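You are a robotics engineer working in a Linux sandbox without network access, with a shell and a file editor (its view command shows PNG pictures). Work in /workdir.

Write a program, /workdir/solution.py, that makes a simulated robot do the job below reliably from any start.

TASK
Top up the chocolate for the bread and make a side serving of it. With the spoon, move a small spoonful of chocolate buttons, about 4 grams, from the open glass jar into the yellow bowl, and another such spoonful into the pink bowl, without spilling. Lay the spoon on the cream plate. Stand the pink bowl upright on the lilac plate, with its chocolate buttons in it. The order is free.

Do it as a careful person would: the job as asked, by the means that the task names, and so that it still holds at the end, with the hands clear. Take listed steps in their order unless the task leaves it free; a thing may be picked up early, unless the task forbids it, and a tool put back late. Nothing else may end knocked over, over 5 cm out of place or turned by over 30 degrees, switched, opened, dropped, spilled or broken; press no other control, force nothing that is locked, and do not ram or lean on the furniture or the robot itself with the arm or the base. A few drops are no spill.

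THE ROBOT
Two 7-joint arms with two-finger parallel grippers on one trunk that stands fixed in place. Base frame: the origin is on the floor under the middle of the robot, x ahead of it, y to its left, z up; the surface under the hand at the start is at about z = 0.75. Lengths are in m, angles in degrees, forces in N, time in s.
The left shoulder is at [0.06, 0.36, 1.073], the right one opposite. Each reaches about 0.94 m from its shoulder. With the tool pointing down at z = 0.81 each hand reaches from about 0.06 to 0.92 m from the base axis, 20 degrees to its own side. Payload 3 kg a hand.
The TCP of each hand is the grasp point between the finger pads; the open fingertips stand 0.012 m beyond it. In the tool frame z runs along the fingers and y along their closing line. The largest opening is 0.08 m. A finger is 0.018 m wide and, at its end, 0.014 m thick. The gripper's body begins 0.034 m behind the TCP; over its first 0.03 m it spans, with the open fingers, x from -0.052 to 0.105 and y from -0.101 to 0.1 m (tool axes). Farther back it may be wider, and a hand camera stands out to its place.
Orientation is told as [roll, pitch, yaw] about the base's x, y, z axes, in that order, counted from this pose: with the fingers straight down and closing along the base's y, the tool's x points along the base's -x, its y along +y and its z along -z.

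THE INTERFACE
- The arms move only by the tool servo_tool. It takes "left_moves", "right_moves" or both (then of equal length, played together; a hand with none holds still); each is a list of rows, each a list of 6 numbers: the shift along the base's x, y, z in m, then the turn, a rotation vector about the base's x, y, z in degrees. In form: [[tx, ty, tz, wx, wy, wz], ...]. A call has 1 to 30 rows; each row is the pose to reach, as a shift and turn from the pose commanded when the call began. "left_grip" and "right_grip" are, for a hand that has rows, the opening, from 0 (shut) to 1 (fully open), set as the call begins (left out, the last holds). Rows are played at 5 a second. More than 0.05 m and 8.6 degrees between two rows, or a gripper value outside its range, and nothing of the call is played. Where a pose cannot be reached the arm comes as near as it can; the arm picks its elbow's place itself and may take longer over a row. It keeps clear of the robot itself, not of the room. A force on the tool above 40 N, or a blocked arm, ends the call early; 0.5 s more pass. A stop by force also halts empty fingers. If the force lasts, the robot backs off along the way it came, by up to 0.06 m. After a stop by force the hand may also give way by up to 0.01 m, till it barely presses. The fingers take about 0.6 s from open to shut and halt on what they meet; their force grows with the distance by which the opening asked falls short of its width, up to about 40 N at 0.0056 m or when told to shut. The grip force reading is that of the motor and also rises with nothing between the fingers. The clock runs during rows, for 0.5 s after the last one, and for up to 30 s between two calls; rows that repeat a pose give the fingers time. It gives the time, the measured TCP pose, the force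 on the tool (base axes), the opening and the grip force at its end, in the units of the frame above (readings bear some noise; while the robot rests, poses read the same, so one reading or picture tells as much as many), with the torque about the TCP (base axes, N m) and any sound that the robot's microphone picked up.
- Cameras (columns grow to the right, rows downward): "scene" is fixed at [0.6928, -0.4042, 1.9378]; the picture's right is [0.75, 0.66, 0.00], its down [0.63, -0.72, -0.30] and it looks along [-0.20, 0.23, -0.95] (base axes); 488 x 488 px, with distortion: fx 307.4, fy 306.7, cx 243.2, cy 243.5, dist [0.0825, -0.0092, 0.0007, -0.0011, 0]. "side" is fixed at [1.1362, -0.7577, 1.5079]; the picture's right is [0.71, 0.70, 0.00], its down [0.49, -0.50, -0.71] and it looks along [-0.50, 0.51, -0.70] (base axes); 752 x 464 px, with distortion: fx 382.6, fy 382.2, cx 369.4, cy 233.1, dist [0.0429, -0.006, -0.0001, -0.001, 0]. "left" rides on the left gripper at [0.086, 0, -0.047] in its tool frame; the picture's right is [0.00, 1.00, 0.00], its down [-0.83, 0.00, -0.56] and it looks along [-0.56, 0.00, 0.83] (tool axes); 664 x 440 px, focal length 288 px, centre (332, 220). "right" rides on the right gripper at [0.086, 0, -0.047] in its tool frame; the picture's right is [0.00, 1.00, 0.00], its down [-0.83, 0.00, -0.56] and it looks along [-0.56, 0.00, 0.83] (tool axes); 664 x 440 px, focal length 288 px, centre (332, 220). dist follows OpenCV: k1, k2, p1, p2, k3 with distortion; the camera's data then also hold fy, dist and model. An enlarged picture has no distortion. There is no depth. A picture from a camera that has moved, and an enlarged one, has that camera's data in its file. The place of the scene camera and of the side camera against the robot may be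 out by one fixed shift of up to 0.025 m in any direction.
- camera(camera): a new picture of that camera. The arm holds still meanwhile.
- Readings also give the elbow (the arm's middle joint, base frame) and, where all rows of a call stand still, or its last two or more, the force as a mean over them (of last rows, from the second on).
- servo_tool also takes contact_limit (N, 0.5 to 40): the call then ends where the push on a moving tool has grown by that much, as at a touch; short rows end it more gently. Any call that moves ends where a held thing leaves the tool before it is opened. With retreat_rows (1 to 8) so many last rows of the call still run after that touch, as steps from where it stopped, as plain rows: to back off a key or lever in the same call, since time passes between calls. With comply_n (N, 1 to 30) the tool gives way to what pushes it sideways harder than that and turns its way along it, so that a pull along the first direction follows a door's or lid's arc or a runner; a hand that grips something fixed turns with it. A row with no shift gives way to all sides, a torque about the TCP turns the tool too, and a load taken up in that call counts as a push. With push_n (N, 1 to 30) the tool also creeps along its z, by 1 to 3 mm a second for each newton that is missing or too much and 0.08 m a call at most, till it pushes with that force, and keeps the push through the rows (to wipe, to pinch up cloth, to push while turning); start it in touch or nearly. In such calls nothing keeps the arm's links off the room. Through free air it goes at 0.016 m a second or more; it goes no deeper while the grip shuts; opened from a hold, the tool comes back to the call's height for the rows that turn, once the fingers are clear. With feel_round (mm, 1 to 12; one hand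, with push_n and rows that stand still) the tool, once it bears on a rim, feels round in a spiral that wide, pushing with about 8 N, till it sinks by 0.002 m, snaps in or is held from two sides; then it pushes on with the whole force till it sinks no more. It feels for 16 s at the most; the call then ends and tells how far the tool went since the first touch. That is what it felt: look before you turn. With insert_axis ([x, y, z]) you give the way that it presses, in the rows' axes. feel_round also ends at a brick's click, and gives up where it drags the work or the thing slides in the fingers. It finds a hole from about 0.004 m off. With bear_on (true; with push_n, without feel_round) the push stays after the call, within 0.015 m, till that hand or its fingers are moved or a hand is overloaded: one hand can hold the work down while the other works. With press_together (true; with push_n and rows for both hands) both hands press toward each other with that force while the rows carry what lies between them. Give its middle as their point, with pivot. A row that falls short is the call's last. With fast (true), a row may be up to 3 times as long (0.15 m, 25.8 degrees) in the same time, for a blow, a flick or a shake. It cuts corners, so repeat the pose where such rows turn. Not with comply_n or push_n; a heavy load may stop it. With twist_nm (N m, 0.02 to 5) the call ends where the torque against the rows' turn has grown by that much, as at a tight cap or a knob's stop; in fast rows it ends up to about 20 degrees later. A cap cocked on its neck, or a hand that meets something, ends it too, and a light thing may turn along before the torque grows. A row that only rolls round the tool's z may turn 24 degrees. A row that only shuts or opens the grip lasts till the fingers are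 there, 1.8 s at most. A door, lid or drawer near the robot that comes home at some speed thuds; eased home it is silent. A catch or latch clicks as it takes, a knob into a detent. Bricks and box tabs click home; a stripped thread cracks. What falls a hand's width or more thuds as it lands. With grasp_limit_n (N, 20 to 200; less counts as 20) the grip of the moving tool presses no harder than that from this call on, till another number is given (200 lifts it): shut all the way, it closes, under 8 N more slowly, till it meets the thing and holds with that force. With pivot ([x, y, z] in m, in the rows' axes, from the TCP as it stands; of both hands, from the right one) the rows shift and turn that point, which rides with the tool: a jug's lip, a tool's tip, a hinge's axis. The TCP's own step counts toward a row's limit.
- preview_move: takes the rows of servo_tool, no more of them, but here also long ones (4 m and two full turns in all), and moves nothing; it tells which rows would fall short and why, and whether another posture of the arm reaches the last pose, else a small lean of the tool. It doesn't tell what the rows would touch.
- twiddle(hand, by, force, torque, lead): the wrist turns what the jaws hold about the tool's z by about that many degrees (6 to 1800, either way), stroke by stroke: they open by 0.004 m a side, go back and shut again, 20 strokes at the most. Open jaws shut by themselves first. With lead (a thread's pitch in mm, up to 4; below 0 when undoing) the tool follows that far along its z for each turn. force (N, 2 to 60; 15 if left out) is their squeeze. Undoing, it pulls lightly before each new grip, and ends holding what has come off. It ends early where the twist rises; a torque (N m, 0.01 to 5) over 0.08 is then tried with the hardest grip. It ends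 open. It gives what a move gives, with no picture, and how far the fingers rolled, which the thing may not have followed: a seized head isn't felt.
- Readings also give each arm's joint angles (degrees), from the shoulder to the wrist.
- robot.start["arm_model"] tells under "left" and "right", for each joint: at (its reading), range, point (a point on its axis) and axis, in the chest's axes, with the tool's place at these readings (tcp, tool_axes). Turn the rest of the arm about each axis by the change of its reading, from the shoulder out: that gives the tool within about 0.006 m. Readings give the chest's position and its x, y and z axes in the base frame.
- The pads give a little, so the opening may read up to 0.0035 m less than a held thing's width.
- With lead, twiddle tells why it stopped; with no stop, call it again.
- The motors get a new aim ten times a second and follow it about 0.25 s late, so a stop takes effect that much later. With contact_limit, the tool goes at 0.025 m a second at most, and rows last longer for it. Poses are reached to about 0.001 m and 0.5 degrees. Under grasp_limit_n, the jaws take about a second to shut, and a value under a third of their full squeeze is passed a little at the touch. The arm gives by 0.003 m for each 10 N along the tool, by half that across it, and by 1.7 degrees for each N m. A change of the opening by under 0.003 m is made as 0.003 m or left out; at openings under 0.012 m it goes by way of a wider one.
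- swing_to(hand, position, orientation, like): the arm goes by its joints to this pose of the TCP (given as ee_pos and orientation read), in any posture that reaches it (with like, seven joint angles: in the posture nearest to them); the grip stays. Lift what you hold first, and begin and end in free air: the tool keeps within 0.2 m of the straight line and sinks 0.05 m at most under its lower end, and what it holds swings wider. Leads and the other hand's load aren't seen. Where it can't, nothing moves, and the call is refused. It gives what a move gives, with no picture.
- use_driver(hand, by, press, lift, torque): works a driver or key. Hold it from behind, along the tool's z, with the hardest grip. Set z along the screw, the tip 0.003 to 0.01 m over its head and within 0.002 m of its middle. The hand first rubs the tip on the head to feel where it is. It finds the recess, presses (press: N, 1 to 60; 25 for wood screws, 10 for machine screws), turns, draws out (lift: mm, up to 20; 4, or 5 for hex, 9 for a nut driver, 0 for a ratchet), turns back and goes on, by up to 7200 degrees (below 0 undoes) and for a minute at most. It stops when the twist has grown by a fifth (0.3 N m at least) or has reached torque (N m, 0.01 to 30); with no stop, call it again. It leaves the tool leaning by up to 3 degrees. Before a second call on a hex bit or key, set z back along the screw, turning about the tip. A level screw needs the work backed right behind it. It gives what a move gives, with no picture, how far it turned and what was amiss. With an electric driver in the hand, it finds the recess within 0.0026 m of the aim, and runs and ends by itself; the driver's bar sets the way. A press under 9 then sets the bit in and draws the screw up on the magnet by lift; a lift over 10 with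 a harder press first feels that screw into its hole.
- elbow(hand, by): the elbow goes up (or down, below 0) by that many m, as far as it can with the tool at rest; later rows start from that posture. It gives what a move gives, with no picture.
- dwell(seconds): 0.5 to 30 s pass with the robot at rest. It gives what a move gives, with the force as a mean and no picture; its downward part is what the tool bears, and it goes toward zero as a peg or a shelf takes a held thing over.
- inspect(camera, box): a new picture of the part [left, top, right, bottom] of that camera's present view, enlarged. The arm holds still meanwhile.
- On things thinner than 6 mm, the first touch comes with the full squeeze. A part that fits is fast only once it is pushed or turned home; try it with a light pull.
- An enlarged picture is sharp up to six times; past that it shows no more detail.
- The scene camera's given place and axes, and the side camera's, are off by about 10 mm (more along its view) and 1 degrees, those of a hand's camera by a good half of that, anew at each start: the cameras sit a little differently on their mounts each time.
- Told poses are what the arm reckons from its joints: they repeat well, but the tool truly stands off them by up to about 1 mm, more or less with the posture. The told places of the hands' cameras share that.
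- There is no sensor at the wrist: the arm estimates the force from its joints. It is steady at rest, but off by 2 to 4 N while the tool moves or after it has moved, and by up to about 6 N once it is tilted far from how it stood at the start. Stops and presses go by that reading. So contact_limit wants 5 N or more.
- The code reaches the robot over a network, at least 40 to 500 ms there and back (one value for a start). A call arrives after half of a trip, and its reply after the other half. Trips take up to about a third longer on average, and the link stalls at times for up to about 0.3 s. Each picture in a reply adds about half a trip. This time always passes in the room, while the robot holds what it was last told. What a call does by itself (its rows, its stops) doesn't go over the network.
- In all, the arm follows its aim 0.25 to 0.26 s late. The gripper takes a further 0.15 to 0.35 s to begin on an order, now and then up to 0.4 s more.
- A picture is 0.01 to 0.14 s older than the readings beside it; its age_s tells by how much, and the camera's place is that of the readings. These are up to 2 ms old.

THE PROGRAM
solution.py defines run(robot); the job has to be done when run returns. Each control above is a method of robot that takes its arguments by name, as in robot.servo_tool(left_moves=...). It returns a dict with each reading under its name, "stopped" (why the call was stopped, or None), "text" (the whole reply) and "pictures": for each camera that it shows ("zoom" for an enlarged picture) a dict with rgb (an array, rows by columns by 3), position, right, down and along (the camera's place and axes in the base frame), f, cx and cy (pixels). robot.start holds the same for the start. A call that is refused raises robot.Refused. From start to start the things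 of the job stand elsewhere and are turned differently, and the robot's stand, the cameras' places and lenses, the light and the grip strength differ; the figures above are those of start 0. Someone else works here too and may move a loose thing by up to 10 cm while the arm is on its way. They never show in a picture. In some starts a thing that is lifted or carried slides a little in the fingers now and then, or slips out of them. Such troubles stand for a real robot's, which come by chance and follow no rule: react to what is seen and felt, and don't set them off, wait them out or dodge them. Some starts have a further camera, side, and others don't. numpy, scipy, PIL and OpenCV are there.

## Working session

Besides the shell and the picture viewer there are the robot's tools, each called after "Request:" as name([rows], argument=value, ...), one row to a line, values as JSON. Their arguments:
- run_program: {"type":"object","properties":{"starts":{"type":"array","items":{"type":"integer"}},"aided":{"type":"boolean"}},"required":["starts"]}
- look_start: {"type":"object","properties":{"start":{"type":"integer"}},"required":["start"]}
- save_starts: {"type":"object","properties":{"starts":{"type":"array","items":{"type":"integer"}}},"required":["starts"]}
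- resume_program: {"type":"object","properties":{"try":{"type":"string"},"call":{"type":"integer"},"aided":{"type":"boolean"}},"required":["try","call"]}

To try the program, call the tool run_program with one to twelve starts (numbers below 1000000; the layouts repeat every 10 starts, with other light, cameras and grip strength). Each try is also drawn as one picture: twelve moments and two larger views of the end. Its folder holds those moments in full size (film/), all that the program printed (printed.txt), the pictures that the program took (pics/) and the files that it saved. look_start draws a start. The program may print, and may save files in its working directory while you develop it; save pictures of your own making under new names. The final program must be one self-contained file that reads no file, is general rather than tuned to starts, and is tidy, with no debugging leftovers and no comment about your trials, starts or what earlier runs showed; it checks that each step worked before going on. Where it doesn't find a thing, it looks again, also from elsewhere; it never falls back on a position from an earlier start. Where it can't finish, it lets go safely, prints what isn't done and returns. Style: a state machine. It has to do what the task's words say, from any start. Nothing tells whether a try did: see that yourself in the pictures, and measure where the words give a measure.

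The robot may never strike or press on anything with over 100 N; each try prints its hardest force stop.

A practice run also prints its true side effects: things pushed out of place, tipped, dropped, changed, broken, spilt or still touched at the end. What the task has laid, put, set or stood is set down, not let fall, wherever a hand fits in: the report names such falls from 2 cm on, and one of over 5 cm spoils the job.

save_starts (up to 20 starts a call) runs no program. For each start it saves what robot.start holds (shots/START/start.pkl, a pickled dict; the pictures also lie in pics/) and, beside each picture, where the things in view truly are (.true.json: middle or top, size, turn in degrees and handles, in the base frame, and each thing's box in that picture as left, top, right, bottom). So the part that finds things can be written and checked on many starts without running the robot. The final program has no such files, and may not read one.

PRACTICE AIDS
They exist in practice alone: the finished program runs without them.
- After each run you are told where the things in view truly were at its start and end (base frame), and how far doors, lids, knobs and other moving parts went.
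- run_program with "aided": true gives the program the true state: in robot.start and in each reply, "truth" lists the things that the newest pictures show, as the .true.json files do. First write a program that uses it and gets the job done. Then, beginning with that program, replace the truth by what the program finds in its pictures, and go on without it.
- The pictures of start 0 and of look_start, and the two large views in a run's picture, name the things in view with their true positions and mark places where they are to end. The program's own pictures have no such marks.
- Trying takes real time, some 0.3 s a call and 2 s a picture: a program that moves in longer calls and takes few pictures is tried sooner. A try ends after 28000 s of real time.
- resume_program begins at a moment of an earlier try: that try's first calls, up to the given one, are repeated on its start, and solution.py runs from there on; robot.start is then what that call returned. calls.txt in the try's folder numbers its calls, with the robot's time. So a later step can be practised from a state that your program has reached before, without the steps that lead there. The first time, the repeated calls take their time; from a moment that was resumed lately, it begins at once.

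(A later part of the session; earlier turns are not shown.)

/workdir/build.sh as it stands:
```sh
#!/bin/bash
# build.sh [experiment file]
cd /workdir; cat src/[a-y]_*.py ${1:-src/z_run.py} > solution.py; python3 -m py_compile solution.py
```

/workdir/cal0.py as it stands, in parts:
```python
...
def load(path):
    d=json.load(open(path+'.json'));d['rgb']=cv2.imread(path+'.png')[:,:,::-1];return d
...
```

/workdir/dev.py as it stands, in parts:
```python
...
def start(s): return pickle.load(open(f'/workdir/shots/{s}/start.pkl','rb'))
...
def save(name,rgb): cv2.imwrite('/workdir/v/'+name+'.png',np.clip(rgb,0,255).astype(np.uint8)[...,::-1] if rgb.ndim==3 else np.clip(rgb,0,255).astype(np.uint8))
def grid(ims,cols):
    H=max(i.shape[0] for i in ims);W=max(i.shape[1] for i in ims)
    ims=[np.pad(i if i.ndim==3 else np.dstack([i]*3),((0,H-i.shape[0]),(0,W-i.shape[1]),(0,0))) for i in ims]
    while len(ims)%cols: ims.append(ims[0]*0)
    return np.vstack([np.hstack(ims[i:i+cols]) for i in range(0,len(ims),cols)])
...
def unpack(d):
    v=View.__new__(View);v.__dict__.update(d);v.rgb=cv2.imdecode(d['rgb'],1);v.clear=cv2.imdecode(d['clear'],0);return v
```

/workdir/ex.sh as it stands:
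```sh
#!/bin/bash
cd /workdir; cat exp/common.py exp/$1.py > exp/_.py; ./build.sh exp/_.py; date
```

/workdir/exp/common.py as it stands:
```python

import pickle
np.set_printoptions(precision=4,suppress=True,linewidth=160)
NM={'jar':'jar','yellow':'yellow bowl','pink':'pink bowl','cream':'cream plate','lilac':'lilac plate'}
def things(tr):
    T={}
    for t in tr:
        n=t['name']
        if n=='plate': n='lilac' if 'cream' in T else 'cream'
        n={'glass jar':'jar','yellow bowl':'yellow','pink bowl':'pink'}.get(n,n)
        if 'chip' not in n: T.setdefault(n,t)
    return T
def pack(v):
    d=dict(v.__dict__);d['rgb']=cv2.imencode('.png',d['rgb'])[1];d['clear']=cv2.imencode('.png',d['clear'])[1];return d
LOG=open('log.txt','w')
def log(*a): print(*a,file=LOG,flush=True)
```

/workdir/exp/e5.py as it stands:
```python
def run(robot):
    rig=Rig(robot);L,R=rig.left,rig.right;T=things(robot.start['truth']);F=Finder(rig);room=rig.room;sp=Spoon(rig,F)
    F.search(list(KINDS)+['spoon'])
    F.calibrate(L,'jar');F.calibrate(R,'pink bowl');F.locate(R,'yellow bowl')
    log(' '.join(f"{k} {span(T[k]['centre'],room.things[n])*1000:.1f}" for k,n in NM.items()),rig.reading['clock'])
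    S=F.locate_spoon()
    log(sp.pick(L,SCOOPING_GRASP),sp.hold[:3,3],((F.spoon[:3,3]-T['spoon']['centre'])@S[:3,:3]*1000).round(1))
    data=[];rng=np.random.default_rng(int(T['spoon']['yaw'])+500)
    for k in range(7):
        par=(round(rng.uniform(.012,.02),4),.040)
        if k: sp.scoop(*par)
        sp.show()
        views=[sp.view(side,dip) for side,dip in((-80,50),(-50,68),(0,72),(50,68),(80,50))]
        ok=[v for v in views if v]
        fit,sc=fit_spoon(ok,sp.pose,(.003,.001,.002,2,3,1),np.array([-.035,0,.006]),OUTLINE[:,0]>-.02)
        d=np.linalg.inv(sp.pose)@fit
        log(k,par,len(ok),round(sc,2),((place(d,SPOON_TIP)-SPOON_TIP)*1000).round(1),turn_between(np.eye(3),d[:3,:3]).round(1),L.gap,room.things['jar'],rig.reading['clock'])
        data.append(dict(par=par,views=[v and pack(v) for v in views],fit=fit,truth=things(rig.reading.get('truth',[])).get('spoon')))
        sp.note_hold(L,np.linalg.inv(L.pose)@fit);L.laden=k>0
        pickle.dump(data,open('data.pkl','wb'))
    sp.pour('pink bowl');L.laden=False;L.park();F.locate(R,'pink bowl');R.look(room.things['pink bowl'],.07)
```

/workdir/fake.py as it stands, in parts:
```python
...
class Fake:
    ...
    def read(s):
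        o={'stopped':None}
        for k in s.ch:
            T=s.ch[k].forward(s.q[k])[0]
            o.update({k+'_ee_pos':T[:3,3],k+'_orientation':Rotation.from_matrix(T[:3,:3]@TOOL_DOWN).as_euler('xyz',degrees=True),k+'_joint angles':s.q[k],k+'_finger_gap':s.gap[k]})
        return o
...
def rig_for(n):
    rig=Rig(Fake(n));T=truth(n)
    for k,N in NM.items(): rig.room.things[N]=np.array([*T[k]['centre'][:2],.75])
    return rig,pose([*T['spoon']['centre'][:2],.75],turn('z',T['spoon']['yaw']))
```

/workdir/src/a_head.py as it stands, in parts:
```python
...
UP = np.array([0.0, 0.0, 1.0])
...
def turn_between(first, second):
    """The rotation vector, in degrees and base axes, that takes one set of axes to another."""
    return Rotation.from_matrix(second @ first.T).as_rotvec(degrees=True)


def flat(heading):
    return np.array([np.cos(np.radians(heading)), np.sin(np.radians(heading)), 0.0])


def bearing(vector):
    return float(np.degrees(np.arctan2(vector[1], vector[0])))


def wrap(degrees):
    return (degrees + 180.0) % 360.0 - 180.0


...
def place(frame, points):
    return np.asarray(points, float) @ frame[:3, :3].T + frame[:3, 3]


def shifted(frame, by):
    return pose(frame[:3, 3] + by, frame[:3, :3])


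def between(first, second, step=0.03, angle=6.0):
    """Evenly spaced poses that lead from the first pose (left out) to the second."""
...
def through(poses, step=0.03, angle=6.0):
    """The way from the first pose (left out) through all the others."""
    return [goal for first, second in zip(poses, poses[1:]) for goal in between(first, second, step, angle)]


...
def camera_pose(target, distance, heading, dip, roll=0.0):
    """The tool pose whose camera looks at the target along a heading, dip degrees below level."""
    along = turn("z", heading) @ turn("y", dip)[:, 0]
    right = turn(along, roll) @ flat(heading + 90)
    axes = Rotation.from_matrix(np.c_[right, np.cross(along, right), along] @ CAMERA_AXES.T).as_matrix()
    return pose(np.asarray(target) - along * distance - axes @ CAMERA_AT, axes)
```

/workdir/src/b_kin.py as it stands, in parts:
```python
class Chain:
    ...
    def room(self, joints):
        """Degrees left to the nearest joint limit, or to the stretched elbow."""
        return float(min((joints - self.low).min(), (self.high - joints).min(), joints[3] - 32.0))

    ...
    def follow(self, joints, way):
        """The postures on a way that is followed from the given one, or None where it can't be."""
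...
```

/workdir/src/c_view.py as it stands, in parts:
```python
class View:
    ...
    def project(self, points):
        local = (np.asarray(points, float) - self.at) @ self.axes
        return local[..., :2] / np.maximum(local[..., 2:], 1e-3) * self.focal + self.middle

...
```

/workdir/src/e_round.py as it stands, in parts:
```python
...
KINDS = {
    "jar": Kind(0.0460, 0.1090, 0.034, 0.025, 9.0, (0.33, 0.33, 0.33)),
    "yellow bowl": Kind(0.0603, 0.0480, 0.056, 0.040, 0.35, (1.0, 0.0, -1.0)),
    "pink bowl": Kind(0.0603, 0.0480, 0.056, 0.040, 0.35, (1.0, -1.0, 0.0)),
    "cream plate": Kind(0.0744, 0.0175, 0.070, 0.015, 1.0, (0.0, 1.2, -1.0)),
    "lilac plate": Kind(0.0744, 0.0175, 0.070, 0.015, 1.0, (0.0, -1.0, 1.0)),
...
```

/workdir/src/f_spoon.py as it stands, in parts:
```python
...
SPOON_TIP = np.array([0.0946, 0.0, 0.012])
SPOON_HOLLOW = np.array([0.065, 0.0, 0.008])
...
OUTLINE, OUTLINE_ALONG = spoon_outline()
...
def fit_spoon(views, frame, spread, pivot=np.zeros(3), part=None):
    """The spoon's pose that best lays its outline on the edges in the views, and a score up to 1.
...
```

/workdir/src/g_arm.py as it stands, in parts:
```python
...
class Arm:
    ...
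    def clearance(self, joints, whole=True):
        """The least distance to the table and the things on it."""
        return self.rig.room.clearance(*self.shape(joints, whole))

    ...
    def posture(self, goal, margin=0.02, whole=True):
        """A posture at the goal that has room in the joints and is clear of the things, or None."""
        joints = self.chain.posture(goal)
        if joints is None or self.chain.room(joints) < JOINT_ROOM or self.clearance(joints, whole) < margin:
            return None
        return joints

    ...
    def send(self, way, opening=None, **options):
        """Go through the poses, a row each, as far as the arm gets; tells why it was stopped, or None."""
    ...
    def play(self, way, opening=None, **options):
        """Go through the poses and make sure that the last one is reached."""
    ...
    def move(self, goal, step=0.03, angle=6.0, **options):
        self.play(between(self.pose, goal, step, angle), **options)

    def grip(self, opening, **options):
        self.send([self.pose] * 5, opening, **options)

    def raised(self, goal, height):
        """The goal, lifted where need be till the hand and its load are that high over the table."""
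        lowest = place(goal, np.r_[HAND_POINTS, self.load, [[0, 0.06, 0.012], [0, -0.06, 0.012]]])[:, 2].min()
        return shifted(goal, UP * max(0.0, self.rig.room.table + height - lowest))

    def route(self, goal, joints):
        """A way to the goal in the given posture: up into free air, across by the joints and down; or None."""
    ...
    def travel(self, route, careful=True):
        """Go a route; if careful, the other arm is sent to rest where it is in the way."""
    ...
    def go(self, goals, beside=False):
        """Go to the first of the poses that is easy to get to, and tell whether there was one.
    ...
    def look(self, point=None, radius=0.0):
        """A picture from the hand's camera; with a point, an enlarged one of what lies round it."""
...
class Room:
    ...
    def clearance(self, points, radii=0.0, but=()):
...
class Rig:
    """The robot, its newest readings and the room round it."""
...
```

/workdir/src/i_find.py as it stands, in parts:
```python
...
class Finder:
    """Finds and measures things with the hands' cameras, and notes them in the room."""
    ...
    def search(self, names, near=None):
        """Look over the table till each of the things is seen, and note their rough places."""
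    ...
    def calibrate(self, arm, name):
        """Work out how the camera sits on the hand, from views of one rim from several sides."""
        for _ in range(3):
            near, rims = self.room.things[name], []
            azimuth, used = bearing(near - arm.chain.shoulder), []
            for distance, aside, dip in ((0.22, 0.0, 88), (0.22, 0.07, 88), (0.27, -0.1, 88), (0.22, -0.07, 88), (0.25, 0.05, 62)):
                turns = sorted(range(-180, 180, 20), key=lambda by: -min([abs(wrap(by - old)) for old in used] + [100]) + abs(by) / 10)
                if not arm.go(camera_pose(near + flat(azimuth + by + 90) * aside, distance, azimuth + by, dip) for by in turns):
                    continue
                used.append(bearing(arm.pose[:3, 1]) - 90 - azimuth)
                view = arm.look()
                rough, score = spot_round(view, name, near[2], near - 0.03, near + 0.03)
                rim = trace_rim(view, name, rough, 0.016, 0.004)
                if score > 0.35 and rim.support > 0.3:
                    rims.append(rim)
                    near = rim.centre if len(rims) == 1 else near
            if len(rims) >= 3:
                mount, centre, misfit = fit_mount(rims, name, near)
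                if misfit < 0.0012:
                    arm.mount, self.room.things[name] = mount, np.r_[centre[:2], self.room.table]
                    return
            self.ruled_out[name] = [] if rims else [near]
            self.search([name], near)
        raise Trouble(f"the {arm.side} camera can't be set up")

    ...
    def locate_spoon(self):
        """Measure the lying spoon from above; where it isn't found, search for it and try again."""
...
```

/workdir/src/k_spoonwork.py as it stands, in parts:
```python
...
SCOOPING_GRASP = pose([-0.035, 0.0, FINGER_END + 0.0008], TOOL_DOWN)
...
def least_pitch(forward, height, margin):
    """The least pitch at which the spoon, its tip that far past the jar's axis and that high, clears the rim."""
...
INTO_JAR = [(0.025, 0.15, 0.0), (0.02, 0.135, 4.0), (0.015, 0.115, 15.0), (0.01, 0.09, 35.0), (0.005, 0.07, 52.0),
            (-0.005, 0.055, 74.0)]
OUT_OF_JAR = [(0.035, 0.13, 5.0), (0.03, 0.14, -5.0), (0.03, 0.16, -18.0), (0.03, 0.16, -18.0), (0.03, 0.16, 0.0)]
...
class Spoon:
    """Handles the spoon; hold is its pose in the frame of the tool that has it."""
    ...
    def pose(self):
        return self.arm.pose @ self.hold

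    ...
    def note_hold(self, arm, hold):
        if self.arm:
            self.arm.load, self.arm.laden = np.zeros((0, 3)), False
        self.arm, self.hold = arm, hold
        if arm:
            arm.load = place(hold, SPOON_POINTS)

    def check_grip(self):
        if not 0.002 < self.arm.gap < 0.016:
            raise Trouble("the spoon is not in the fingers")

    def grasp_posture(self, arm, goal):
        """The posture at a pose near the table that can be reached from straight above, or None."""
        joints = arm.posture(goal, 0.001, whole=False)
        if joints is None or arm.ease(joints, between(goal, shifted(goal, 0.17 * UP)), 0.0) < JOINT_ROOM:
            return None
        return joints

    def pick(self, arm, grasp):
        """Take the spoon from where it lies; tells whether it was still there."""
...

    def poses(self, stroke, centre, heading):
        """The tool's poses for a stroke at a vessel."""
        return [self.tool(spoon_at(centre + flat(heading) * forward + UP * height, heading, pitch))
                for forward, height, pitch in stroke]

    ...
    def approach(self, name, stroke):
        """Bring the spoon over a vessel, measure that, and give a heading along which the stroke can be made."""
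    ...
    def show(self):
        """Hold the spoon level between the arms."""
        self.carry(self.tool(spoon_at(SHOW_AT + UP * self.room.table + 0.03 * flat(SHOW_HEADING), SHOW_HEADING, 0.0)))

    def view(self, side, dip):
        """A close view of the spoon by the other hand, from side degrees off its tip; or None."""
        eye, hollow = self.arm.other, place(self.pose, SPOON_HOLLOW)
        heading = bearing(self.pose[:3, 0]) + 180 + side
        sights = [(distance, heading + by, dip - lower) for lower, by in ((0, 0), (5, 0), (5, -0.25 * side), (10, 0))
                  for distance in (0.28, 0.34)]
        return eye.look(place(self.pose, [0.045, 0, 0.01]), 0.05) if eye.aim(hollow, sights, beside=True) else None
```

Request:
run_program(starts=[20,27], aided=true)

```text
start 20: the program crashed; ended at 41 s after 28 calls; force stops 0; side effects: none; picture: runs/009_start20/film.png
truly, at the start (base frame, m): spoon middle [0.529, 0.21, 0.759], turned 92.0 degrees; glass jar middle [0.648, 0.356, 0.804], turned 43.0 degrees; yellow bowl middle [0.664, -0.089, 0.775], turned 168.0 degrees; pink bowl middle [0.392, -0.055, 0.775], turned 50.0 degrees; plate middle [0.453, -0.373, 0.759], turned 118.0 degrees; plate middle [0.891, -0.424, 0.759], turned -126.0 degrees; chocolate chip middle [0.79, 0.073, 0.777], turned -166.0 degrees; chocolate chip middle [0.801, 0.071, 0.779], turned -147.0 degrees; chocolate chip middle [0.775, 0.058, 0.766], turned 155.0 degrees; chocolate chip middle [0.792, 0.047, 0.777], turned 84.0 degrees; chocolate chip middle [0.775, 0.047, 0.766], turned -94.0 degrees; chocolate chip middle [0.803, 0.056, 0.777], turned 18.0 degrees; chocolate chip middle [0.822, 0.086, 0.777], turned 97.0 degrees; chocolate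 chip middle [0.813, 0.068, 0.777], turned 141.0 degrees; chocolate chip middle [0.78, 0.037, 0.768], turned 57.0 degrees; chocolate chip middle [0.823, 0.111, 0.765], turned 127.0 degrees
truly, at the end (base frame, m): spoon middle [0.529, 0.21, 0.759], turned 92.0 degrees; glass jar middle [0.648, 0.356, 0.804], turned 43.0 degrees; yellow bowl middle [0.664, -0.089, 0.775], turned 168.0 degrees; pink bowl middle [0.392, -0.055, 0.775], turned 50.0 degrees; plate middle [0.453, -0.373, 0.759], turned 118.0 degrees; plate middle [0.891, -0.424, 0.759], turned -126.0 degrees
Traceback (most recent call last):
  File "solution.py", line 1084, in run
    F.calibrate(L,'jar');F.calibrate(R,'pink bowl');F.locate(R,'yellow bowl')
    ~~~~~~~~~~~^^^^^^^^^
  File "solution.py", line 864, in calibrate
    raise Trouble(f"the {arm.side} camera can't be set up")
<run_path>.Trouble: the left camera can't be set up

start 27: the program crashed; ended at 51 s after 28 calls; force stops 0; side effects: none; picture: runs/009_start27/film.png
truly, at the start (base frame, m): spoon middle [0.416, 0.23, 0.759], turned 18.0 degrees; glass jar middle [0.678, 0.238, 0.804], turned 34.0 degrees; yellow bowl middle [0.632, -0.018, 0.775], turned -44.0 degrees; pink bowl middle [0.388, -0.086, 0.775], turned 39.0 degrees; plate middle [0.452, -0.317, 0.759], turned 123.0 degrees; plate middle [0.935, -0.288, 0.759], turned -3.0 degrees; chocolate chip middle [0.607, 0.001, 0.76], turned 13.0 degrees; chocolate chip middle [0.627, 0.0, 0.759], turned -44.0 degrees; chocolate chip middle [0.644, -0.005, 0.759], turned -103.0 degrees; chocolate chip middle [0.61, -0.019, 0.76], turned 21.0 degrees; chocolate chip middle [0.628, -0.02, 0.759], turned -132.0 degrees; chocolate chip middle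 [0.605, -0.03, 0.76], turned -4.0 degrees; chocolate chip middle [0.641, -0.018, 0.759], turned -47.0 degrees; chocolate chip middle [0.626, -0.043, 0.769], turned 112.0 degrees; chocolate chip middle [0.633, -0.033, 0.759], turned 14.0 degrees; chocolate chip middle [0.612, -0.039, 0.76], turned -139.0 degrees
truly, at the end (base frame, m): spoon middle [0.416, 0.23, 0.759], turned 18.0 degrees; glass jar middle [0.678, 0.238, 0.804], turned 34.0 degrees; yellow bowl middle [0.632, -0.018, 0.775], turned -44.0 degrees; pink bowl middle [0.388, -0.086, 0.775], turned 39.0 degrees; plate middle [0.452, -0.317, 0.759], turned 123.0 degrees; plate middle [0.935, -0.288, 0.759], turned -3.0 degrees
Traceback (most recent call last):
  File "solution.py", line 1084, in run
    F.calibrate(L,'jar');F.calibrate(R,'pink bowl');F.locate(R,'yellow bowl')
    ~~~~~~~~~~~^^^^^^^^^
  File "solution.py", line 864, in calibrate
    raise Trouble(f"the {arm.side} camera can't be set up")
<run_path>.Trouble: the left camera can't be set up
```

```bash
cd /workdir && python3 - <<'E'
s=open('src/i_find.py').read()
s=s.replace("((0.22, 0.0, 88), (0.22, 0.07, 88), (0.27, -0.1, 88), (0.22, -0.07, 88), (0.25, 0.05, 62))","((0.16, 0.0, 88), (0.16, 0.07, 88), (0.2, -0.1, 88), (0.16, -0.07, 88), (0.19, 0.05, 62))")
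s=s.replace("camera_pose(near + flat(azimuth + by + 90) * aside, distance, azimuth + by, dip)","camera_pose(near + UP * KINDS[name].height + flat(azimuth + by + 90) * aside, distance, azimuth + by, dip)")
open('src/i_find.py','w').write(s)
E
cat > t3.py <<'E'
from fake import *
for n in(0,1,5,7,8):
  rig,S=rig_for(n)
  for arm,name in((rig.left,'jar'),(rig.right,'pink bowl')):
    near=rig.room.things[name];azimuth=bearing(near-arm.chain.shoulder);used=[]
    if n==0 and name=='jar':
        q=arm.chain.posture(camera_pose(near,.22,azimuth+180,88));print('clearance at 0.22:',arm.clearance(q))
    for distance, aside, dip in ((0.16, 0.0, 88), (0.16, 0.07, 88), (0.2, -0.1, 88), (0.16, -0.07, 88), (0.19, 0.05, 62)):
        turns = sorted(range(-180, 180, 20), key=lambda by: -min([abs(wrap(by - old)) for old in used] + [100]) + abs(by) / 10)
        if arm.go(camera_pose(near + UP * KINDS[name].height + flat(azimuth + by + 90) * aside, distance, azimuth + by, dip) for by in turns):
            used.append(bearing(arm.pose[:3, 1]) - 90 - azimuth)
    print(n,name,wrap(np.array(used)).round())
E
python3 t3.py
cat >> exp/common.py <<'E'
def guarded(f):
    def run(robot):
        import traceback
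        try: f(robot)
        except Exception: log(traceback.format_exc());print('EXC')
    return run
E
sed -i 's/^def run(robot):/@guarded\ndef run(robot):/' exp/e5.py; ./ex.sh e5
```

```text
clearance at 0.22: 0.013731019296958143
0 jar [  -0.  100. -100. -180.   40.]
0 pink bowl [  -0.  100. -100. -180.   40.]
1 jar [  -0.  100. -100. -180.   40.]
1 pink bowl [  -0.  100. -100. -180.   40.]
5 jar [ -40.   60. -140.  140.   -0.]
5 pink bowl [  -0.  100. -160.  -80.   40.]
7 jar [  -0.  100. -100. -180.   40.]
7 pink bowl [  -0.  100. -160.  -80.   40.]
8 jar [  -0.  100. -100.  180.   40.]
8 pink bowl [  -0. -100.  100.  180.   40.]
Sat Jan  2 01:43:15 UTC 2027
```

Request:
run_program(starts=[20,27], aided=true)

```text
start 20: the program ran to its end; ended at 81 s after 51 calls; force stops 0; side effects: none; picture: runs/010_start20/film.png
truly, at the start (base frame, m): spoon middle [0.529, 0.21, 0.759], turned 92.0 degrees; glass jar middle [0.648, 0.356, 0.804], turned 43.0 degrees; yellow bowl middle [0.664, -0.089, 0.775], turned 168.0 degrees; pink bowl middle [0.392, -0.055, 0.775], turned 50.0 degrees; plate middle [0.453, -0.373, 0.759], turned 118.0 degrees; plate middle [0.891, -0.424, 0.759], turned -126.0 degrees; chocolate chip middle [0.79, 0.073, 0.777], turned -166.0 degrees; chocolate chip middle [0.801, 0.071, 0.779], turned -147.0 degrees; chocolate chip middle [0.775, 0.058, 0.766], turned 155.0 degrees; chocolate chip middle [0.792, 0.047, 0.777], turned 84.0 degrees; chocolate chip middle [0.775, 0.047, 0.766], turned -94.0 degrees; chocolate chip middle [0.803, 0.056, 0.777], turned 18.0 degrees; chocolate chip middle [0.822, 0.086, 0.777], turned 97.0 degrees; chocolate chip middle [0.813, 0.068, 0.777], turned 141.0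 degrees; chocolate chip middle [0.78, 0.037, 0.768], turned 57.0 degrees; chocolate chip middle [0.823, 0.111, 0.765], turned 127.0 degrees
truly, at the end (base frame, m): spoon middle [0.492, 0.173, 0.759], turned 95.0 degrees; glass jar middle [0.648, 0.356, 0.804], turned 43.0 degrees; yellow bowl middle [0.664, -0.089, 0.775], turned 168.0 degrees; pink bowl middle [0.392, -0.055, 0.775], turned 50.0 degrees; plate middle [0.453, -0.373, 0.759], turned 118.0 degrees; plate middle [0.891, -0.424, 0.759], turned -126.0 degrees; chocolate chip middle [0.656, -0.065, 0.769], turned -35.0 degrees; chocolate chip middle [0.682, -0.076, 0.76], turned -127.0 degrees; plate middle [0.833, 0.059, 0.759], turned -90.0 degrees; bread slice middle [0.838, 0.059, 0.767]; chocolate chip middle [0.844, 0.028, 0.777], turned -162.0 degrees; plate middle [0.831, -0.092, 0.759], turned -90.0 degrees; bread slice middle [0.84, -0.087, 0.767]; chocolate chip middle [0.824, -0.111, 0.779], turned -80.0 degrees; chocolate chip middle [0.846, -0.103, 0.779], turned -17.0 degrees; chocolate chip middle [0.855, -0.093, 0.777], turned -53.0 degrees
EXC

start 27: the program ran to its end; ended at 504 s after 186 calls; force stops 0; side effects: spoon is still touched; picture: runs/010_start27/film.png
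truly, at the start (base frame, m): spoon middle [0.416, 0.23, 0.759], turned 18.0 degrees; glass jar middle [0.678, 0.238, 0.804], turned 34.0 degrees; yellow bowl middle [0.632, -0.018, 0.775], turned -44.0 degrees; pink bowl middle [0.388, -0.086, 0.775], turned 39.0 degrees; plate middle [0.452, -0.317, 0.759], turned 123.0 degrees; plate middle [0.935, -0.288, 0.759], turned -3.0 degrees; chocolate chip middle [0.607, 0.001, 0.76], turned 13.0 degrees; chocolate chip middle [0.627, 0.0, 0.759], turned -44.0 degrees; chocolate chip middle [0.644, -0.005, 0.759], turned -103.0 degrees; chocolate chip middle [0.61, -0.019, 0.76], turned 21.0 degrees; chocolate chip middle [0.628, -0.02, 0.759], turned -132.0 degrees; chocolate chip middle [0.605, -0.03, 0.76], turned -4.0 degrees; chocolate chip middle [0.641, -0.018, 0.759], turned -47.0 degrees; chocolate chip middle [0.626, -0.043, 0.769], turned 112.0 degrees; chocolate chip middle [0.633, -0.033, 0.759], turned 14.0 degrees; chocolate chip middle [0.612, -0.039, 0.76], turned -139.0 degrees
truly, at the end (base frame, m): spoon middle [0.372, 0.522, 1.088], turned 1.0 degrees; glass jar middle [0.678, 0.238, 0.804], turned 34.0 degrees; yellow bowl middle [0.632, -0.018, 0.775], turned -44.0 degrees; pink bowl middle [0.388, -0.086, 0.775], turned 39.0 degrees; plate middle [0.452, -0.317, 0.759], turned 123.0 degrees; plate middle [0.935, -0.288, 0.759], turned -3.0 degrees; chocolate chip middle [0.614, -0.052, 0.767], turned -81.0 degrees; chocolate chip middle [0.605, -0.03, 0.76], turned -4.0 degrees; chocolate chip middle [0.618, -0.045, 0.764], turned 28.0 degrees; chocolate chip middle [0.612, -0.039, 0.76], turned -139.0 degrees; chocolate chip middle [0.628, -0.052, 0.773], turned 21.0 degrees; chocolate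 chip middle [0.61, -0.019, 0.76], turned 21.0 degrees; chocolate chip middle [0.607, 0.001, 0.76], turned 13.0 degrees; chocolate chip middle [0.626, -0.043, 0.769], turned 112.0 degrees; chocolate chip middle [0.629, -0.04, 0.759], turned -84.0 degrees; chocolate chip middle [0.628, -0.02, 0.759], turned -132.0 degrees
```

```bash
cd /workdir; tail -n 30 runs/010*/log.txt
```

```text
==> runs/010_start20/log.txt <==
jar 0.2 yellow 0.8 pink 0.3 cream 9.5 lilac 8.5 56.2
Traceback (most recent call last):
  File "solution.py", line 1084, in run
    try: f(robot)
         ~^^^^^^^
  File "solution.py", line 1094, in run
    log(sp.pick(L,SCOOPING_GRASP),sp.hold[:3,3],((F.spoon[:3,3]-T['spoon']['centre'])@S[:3,:3]*1000).round(1))
        ~~~~~~~^^^^^^^^^^^^^^^^^^
  File "solution.py", line 994, in pick
    self.check_grip()
    ~~~~~~~~~~~~~~~^^
  File "solution.py", line 963, in check_grip
    raise Trouble("the spoon is not in the fingers")
<run_path>.Trouble: the spoon is not in the fingers


==> runs/010_start27/log.txt <==
jar 0.8 yellow 1.5 pink 0.7 cream 13.9 lilac 17.0 73.5
True [-0.0347  0.      0.0132] [-3.3 -0.4 -9. ]
0 (0.0137, 0.04) 5 0.36 [ 3.7  0.2 -0.2] [-1.1 -0.5  0.1] 0.0095 [0.6779 0.2372 0.75  ] 144.3
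1 (0.0194, 0.04) 5 0.45 [ -0.8   0.1 -11.8] [-0.1  4.4 -0.1] 0.0095 [0.6779 0.2375 0.75  ] 207.7
2 (0.0155, 0.04) 5 0.5 [ -4.6   0.4 -27.4] [ 2.1 11.3  0.1] 0.0095 [0.6782 0.2375 0.75  ] 271.0
3 (0.018, 0.04) 5 0.41 [ -1.5  -0.8 -15.6] [-0.8  6.3 -0.2] 0.0091 [0.678  0.2379 0.75  ] 325.2
4 (0.0143, 0.04) 5 0.46 [ -4.   -0.  -13.5] [-1.   5.7  0.1] 0.0088 [0.6779 0.2379 0.75  ] 374.7
5 (0.0141, 0.04) 5 0.46 [ -2.    0.8 -18.5] [0.4 7.9 0.4] 0.0088 [0.678 0.238 0.75 ] 424.1
6 (0.019, 0.04) 5 0.44 [ -3.  -0. -15.] [0.3 6.3 0. ] 0.0084 [0.6784 0.2378 0.75  ] 472.4
```

```bash
cd /workdir && tail -12 runs/010_start20/calls.txt | tr '\n' ';'; cat > t3.py <<'E'
from dev import *
fs=sorted(glob.glob('runs/010_start20/pics/*.png'))[-4:];print(fs)
ims=[cv2.resize(cv2.imread(f)[...,::-1],(332,220),interpolation=cv2.INTER_AREA) for f in fs]
D=pickle.load(open('runs/010_start27/data.pkl','rb'))
rows=[]
for d in D[1:]:
    for v in d['views']:
        w=unpack(v);u=w.project(place(d['fit'],SPOON_HOLLOW)).astype(int)
        im=np.pad(w.rgb,((200,200),(200,200),(0,0)))[u[1]+200-165:u[1]+200+165,u[0]+200-165:u[0]+200+165]
        rows.append(cv2.resize(im,(220,220),interpolation=cv2.INTER_AREA))
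save('a',grid(rows,5));save('b',grid(ims,4))
E
python3 t3.py
```

```text
40 62.1 s inspect;41 65.9 s swing_to;42 67.3 s servo_tool;43 67.5 s camera;44 67.8 s inspect;45 70.0 s servo_tool;46 71.7 s servo_tool;47 75.5 s servo_tool;48 76.4 s servo_tool;49 77.3 s servo_tool;50 79.3 s servo_tool;51 81.0 s servo_tool;['runs/010_start20/pics/049_left.png', 'runs/010_start20/pics/050_zoom.png', 'runs/010_start20/pics/054_left.png', 'runs/010_start20/pics/055_zoom.png']
```

View /workdir/v/b.png

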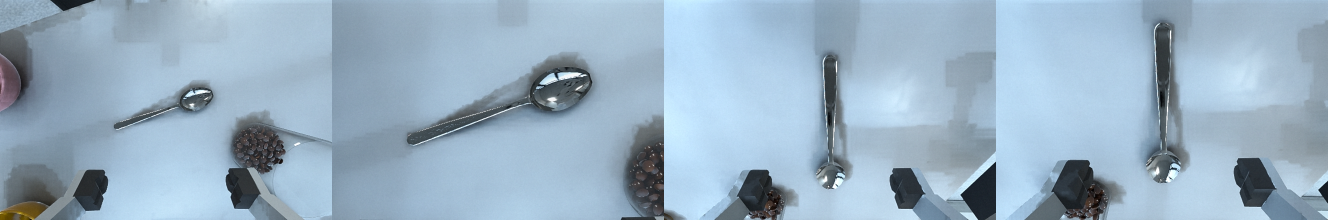

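View /workdir/v/a.png

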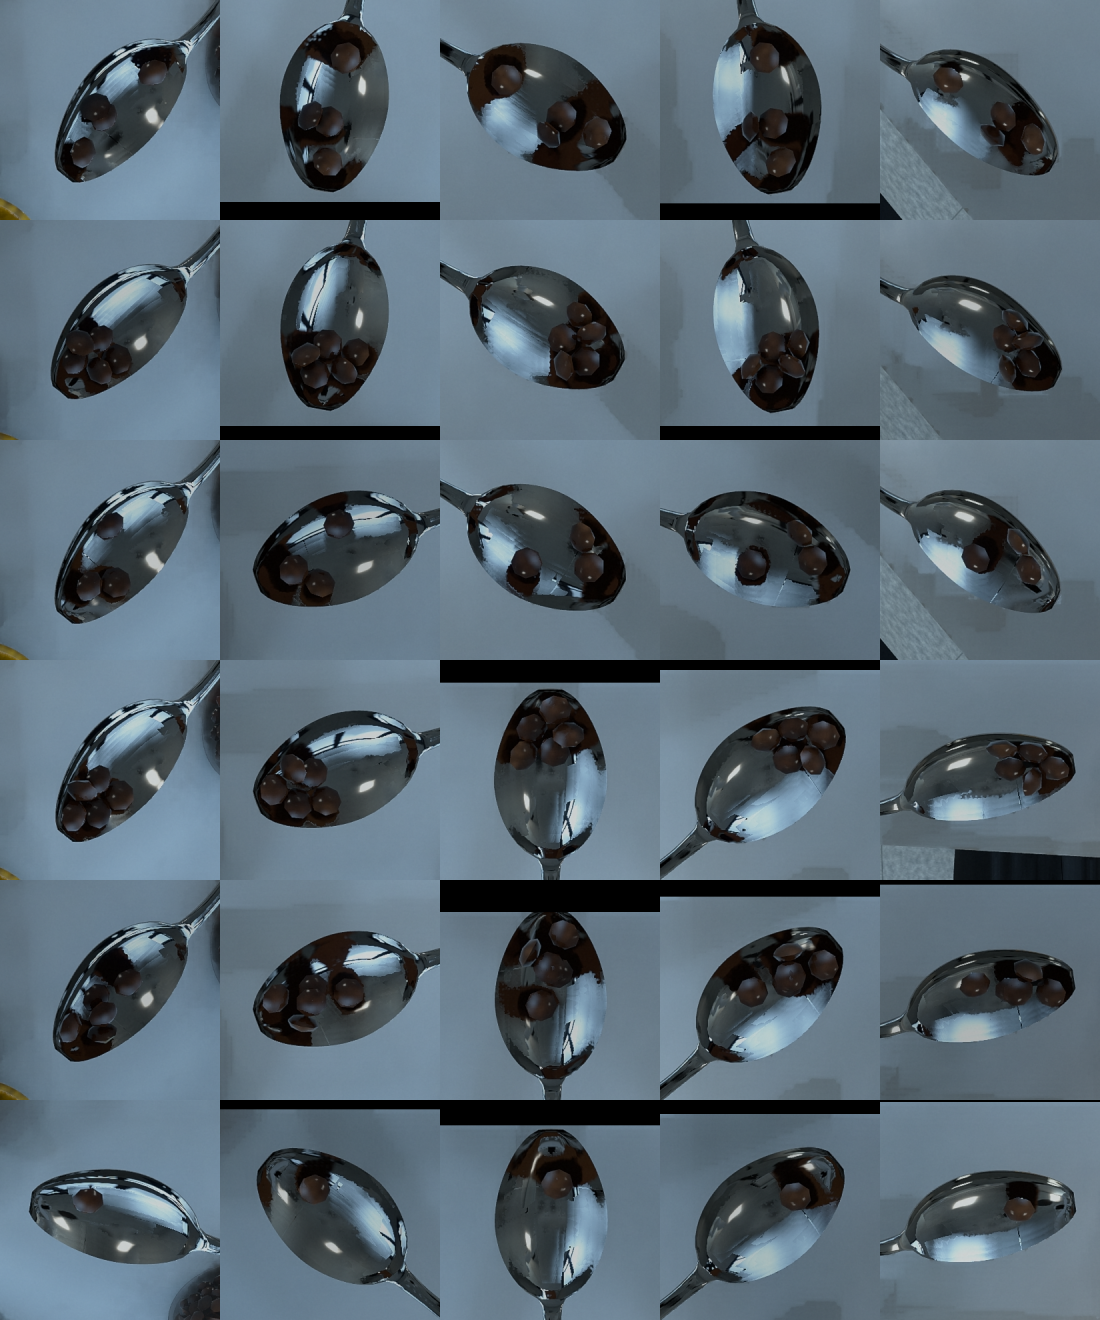

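```bash
cd /workdir && cat > t3.py <<'E'
from dev import *
D=pickle.load(open('runs/010_start27/data.pkl','rb'))
rows=[]
def crop(w,c,r=110):
    u=w.project(c).astype(int);return np.pad(w.rgb,((200,200),(200,200),(0,0)))[u[1]+200-r:u[1]+200+r,u[0]+200-r:u[0]+200+r]
S=[]
for i,j in((4,2),(5,1),(2,3)):
    w=unpack(D[i]['views'][j]);S.append((crop(w,place(D[i]['fit'],[.077,0,.008])),w.white))
im=cv2.imread('runs/006_start2/pics/021_zoom.png')[...,::-1];S.append((im[80:300,220:440],np.array([165,190,215.])))
for im,white in S:
    print(white)
    rel=cv2.GaussianBlur(im.astype(np.float32),(0,0),1)/white
    rows.append([np.clip(rel*255*1.8,0,255),np.dstack([np.clip(np.log((rel[...,0]+.02)/(rel[...,2]+.02))*170,0,255)]*3),np.dstack([np.clip((rel[...,0]-rel[...,2])*800,0,255)]*3)])
save('a',grid([cv2.resize(rows[i][j].astype(np.uint8),(300,300)) for j in range(3) for i in range(4)],4))
E
python3 t3.py
```

```text
[117. 139. 155.]
[114. 135. 151.]
[107. 125. 139.]
[165. 190. 215.]
```

View /workdir/v/a.png

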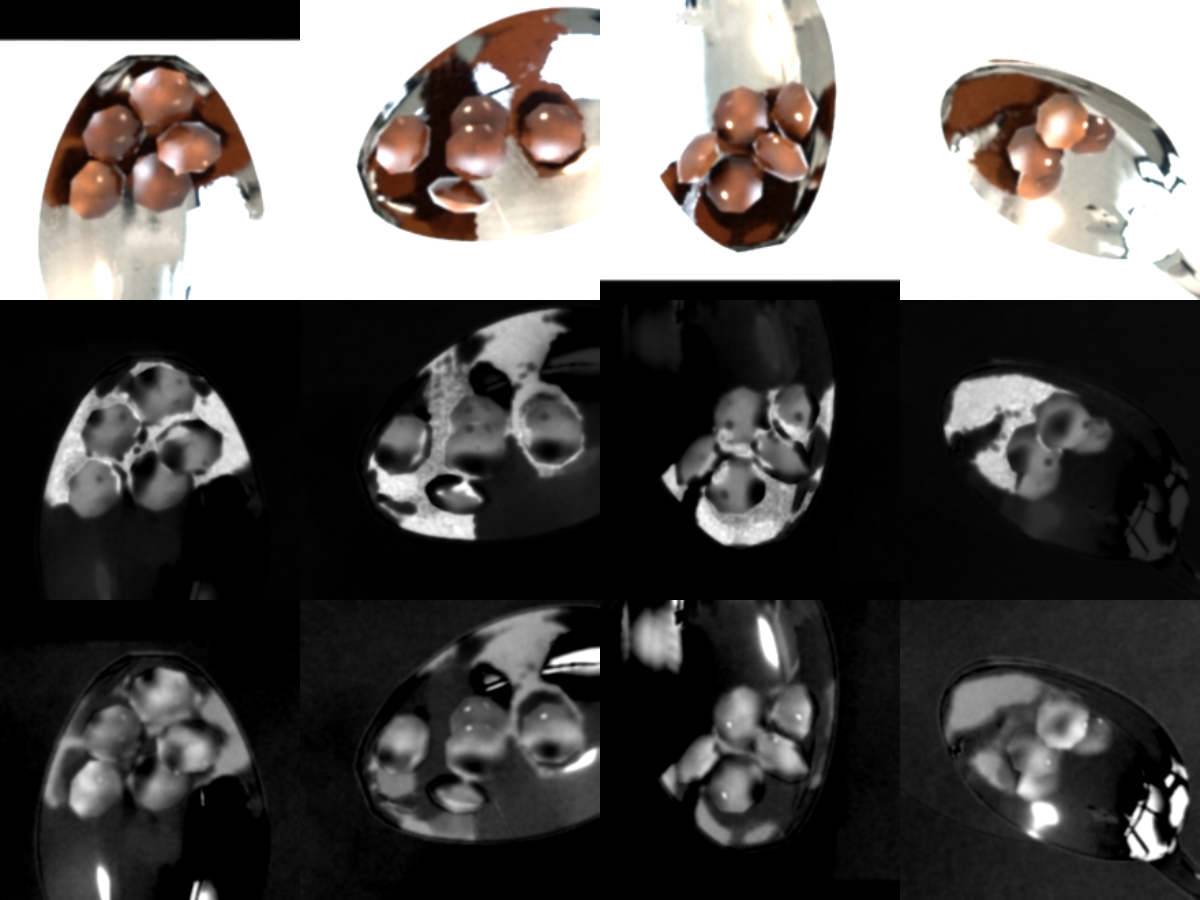

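```bash
cd /workdir && python3 - <<'E'
s=open('src/k_spoonwork.py').read()
s=s.replace('''    def poses(self, stroke''','''    def lay(self, goal):
        """Bring the tool down to a pose at which the spoon rests, let go and lift the hand."""
        arm, over = self.arm, shifted(goal, 0.09 * UP)
        arm.travel(arm.route(over, arm.chain.follow(self.grasp_posture(arm, goal), between(goal, over))[-1]))
        self.check_grip()
        arm.move(shifted(goal, 0.004 * UP), 0.006, contact_limit=10)
        arm.send(between(arm.pose, goal, 0.0007), contact_limit=6)
        arm.grip(0.03)
        self.note_hold(None, None)
        arm.move(over, 0.015)
        arm.grip(0.08)

    def poses(self, stroke''')
open('src/k_spoonwork.py','w').write(s)
E
cat > exp/e6.py <<'E'
def stroke_b(u0,u1,depth,extra):
    n=10
    st=[(u,h,least_pitch(u,h,.004)+extra) for u,h in zip(np.linspace(u0,u1,n),np.linspace(.042,depth,n))]
    hs=np.linspace(depth+.003,.125,20)
    up=[(u,h,least_pitch(u,h,np.interp(h,[.02,.05],[.005,.012]))+np.interp(h,[depth,.04],[extra,0])) for h in hs for u in [np.interp(h,[.028,.05],[u1,.040])]]
    return st,up
@guarded
def run(robot):
    rig=Rig(robot);L,R=rig.left,rig.right;T=things(robot.start['truth']);F=Finder(rig);room=rig.room;sp=Spoon(rig,F)
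    F.search(list(KINDS)+['spoon'])
    F.calibrate(L,'jar');F.calibrate(R,'pink bowl')
    data=[];rng=np.random.default_rng(int(T['spoon']['yaw'])+500)
    def inspect(par,tails):
        sp.show()
        views=[v for v in [sp.view(side,dip) for side,dip in((-65,62),(0,72),(65,62))] if v]
        fit,sc=fit_spoon(views,sp.pose,(.003,.001,.002,2,5,1),np.array([-.04,0,.005]),OUTLINE[:,0]>-.02)
        d=np.linalg.inv(sp.pose)@fit;lad=L.laden;before=sp.hold
        sp.note_hold(L,np.linalg.inv(L.pose)@fit);L.laden=lad
        tot=turn_between(np.eye(3),(SCOOPING_GRASP@sp.hold)[:3,:3])
        log(len(data),par,len(views),round(sc,2),'tip',((place(d,SPOON_TIP)-SPOON_TIP)*1000).round(1),'piv',turn_between(np.eye(3),d[:3,:3]).round(1),'tot',tot[1].round(1),L.gap,room.things['jar'][:2],rig.reading['clock'])
        data.append(dict(par=par,views=[pack(v) for v in views],fit=fit,tails=tails,before=before,hold=sp.hold))
        pickle.dump(data,open('data.pkl','wb'))
        return tot[1]
    def fetch():
        for i in range(4):
            F.locate_spoon()
            try:
                if sp.pick(L,SCOOPING_GRASP): return inspect(None,[])
            except Trouble as e:
                log('pick',e);sp.note_hold(None,None);L.grip(.08);L.move(L.raised(L.pose,.15))
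    fetch()
    def tail(): return (pack(L.look()),L.pose)
    for k in range(12):
        par=tuple(np.round([rng.uniform(-.005,.022),rng.uniform(.028,.039),rng.uniform(.011,.021),rng.choice([2,10])],4).tolist())
        st,up=stroke_b(*par);into=INTO_JAR[:-1]+[(par[0],.055,max(st[0][2],55))]
        hd=sp.approach('jar',into+(st+up)[::5]+OUT_OF_JAR);jar=room.things['jar'];L.laden=True;tails=[]
        L.play(through([L.pose]+sp.poses(into,jar,hd),.02,6));tails.append(tail())
        L.play(sp.poses(st,jar,hd));tails.append(tail())
        L.play(sp.poses(up,jar,hd)+through(sp.poses(up[-1:]+OUT_OF_JAR,jar,hd),.015,4));tails.append(tail())
        sp.check_grip()
        if inspect(par,tails)>25:
            hd=sp.approach('jar',INTO_JAR);L.play(through([L.pose]+sp.poses(INTO_JAR+INTO_JAR[::-1],room.things['jar'],hd),.02,6));L.laden=False
            sp.lay(shifted(F.spoon@SCOOPING_GRASP,UP*.001));fetch()
    hd=sp.approach('jar',INTO_JAR);L.play(through([L.pose]+sp.poses(INTO_JAR+INTO_JAR[::-1],room.things['jar'],hd),.02,6))
E
./ex.sh e6
```

```text
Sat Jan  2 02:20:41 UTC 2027
```

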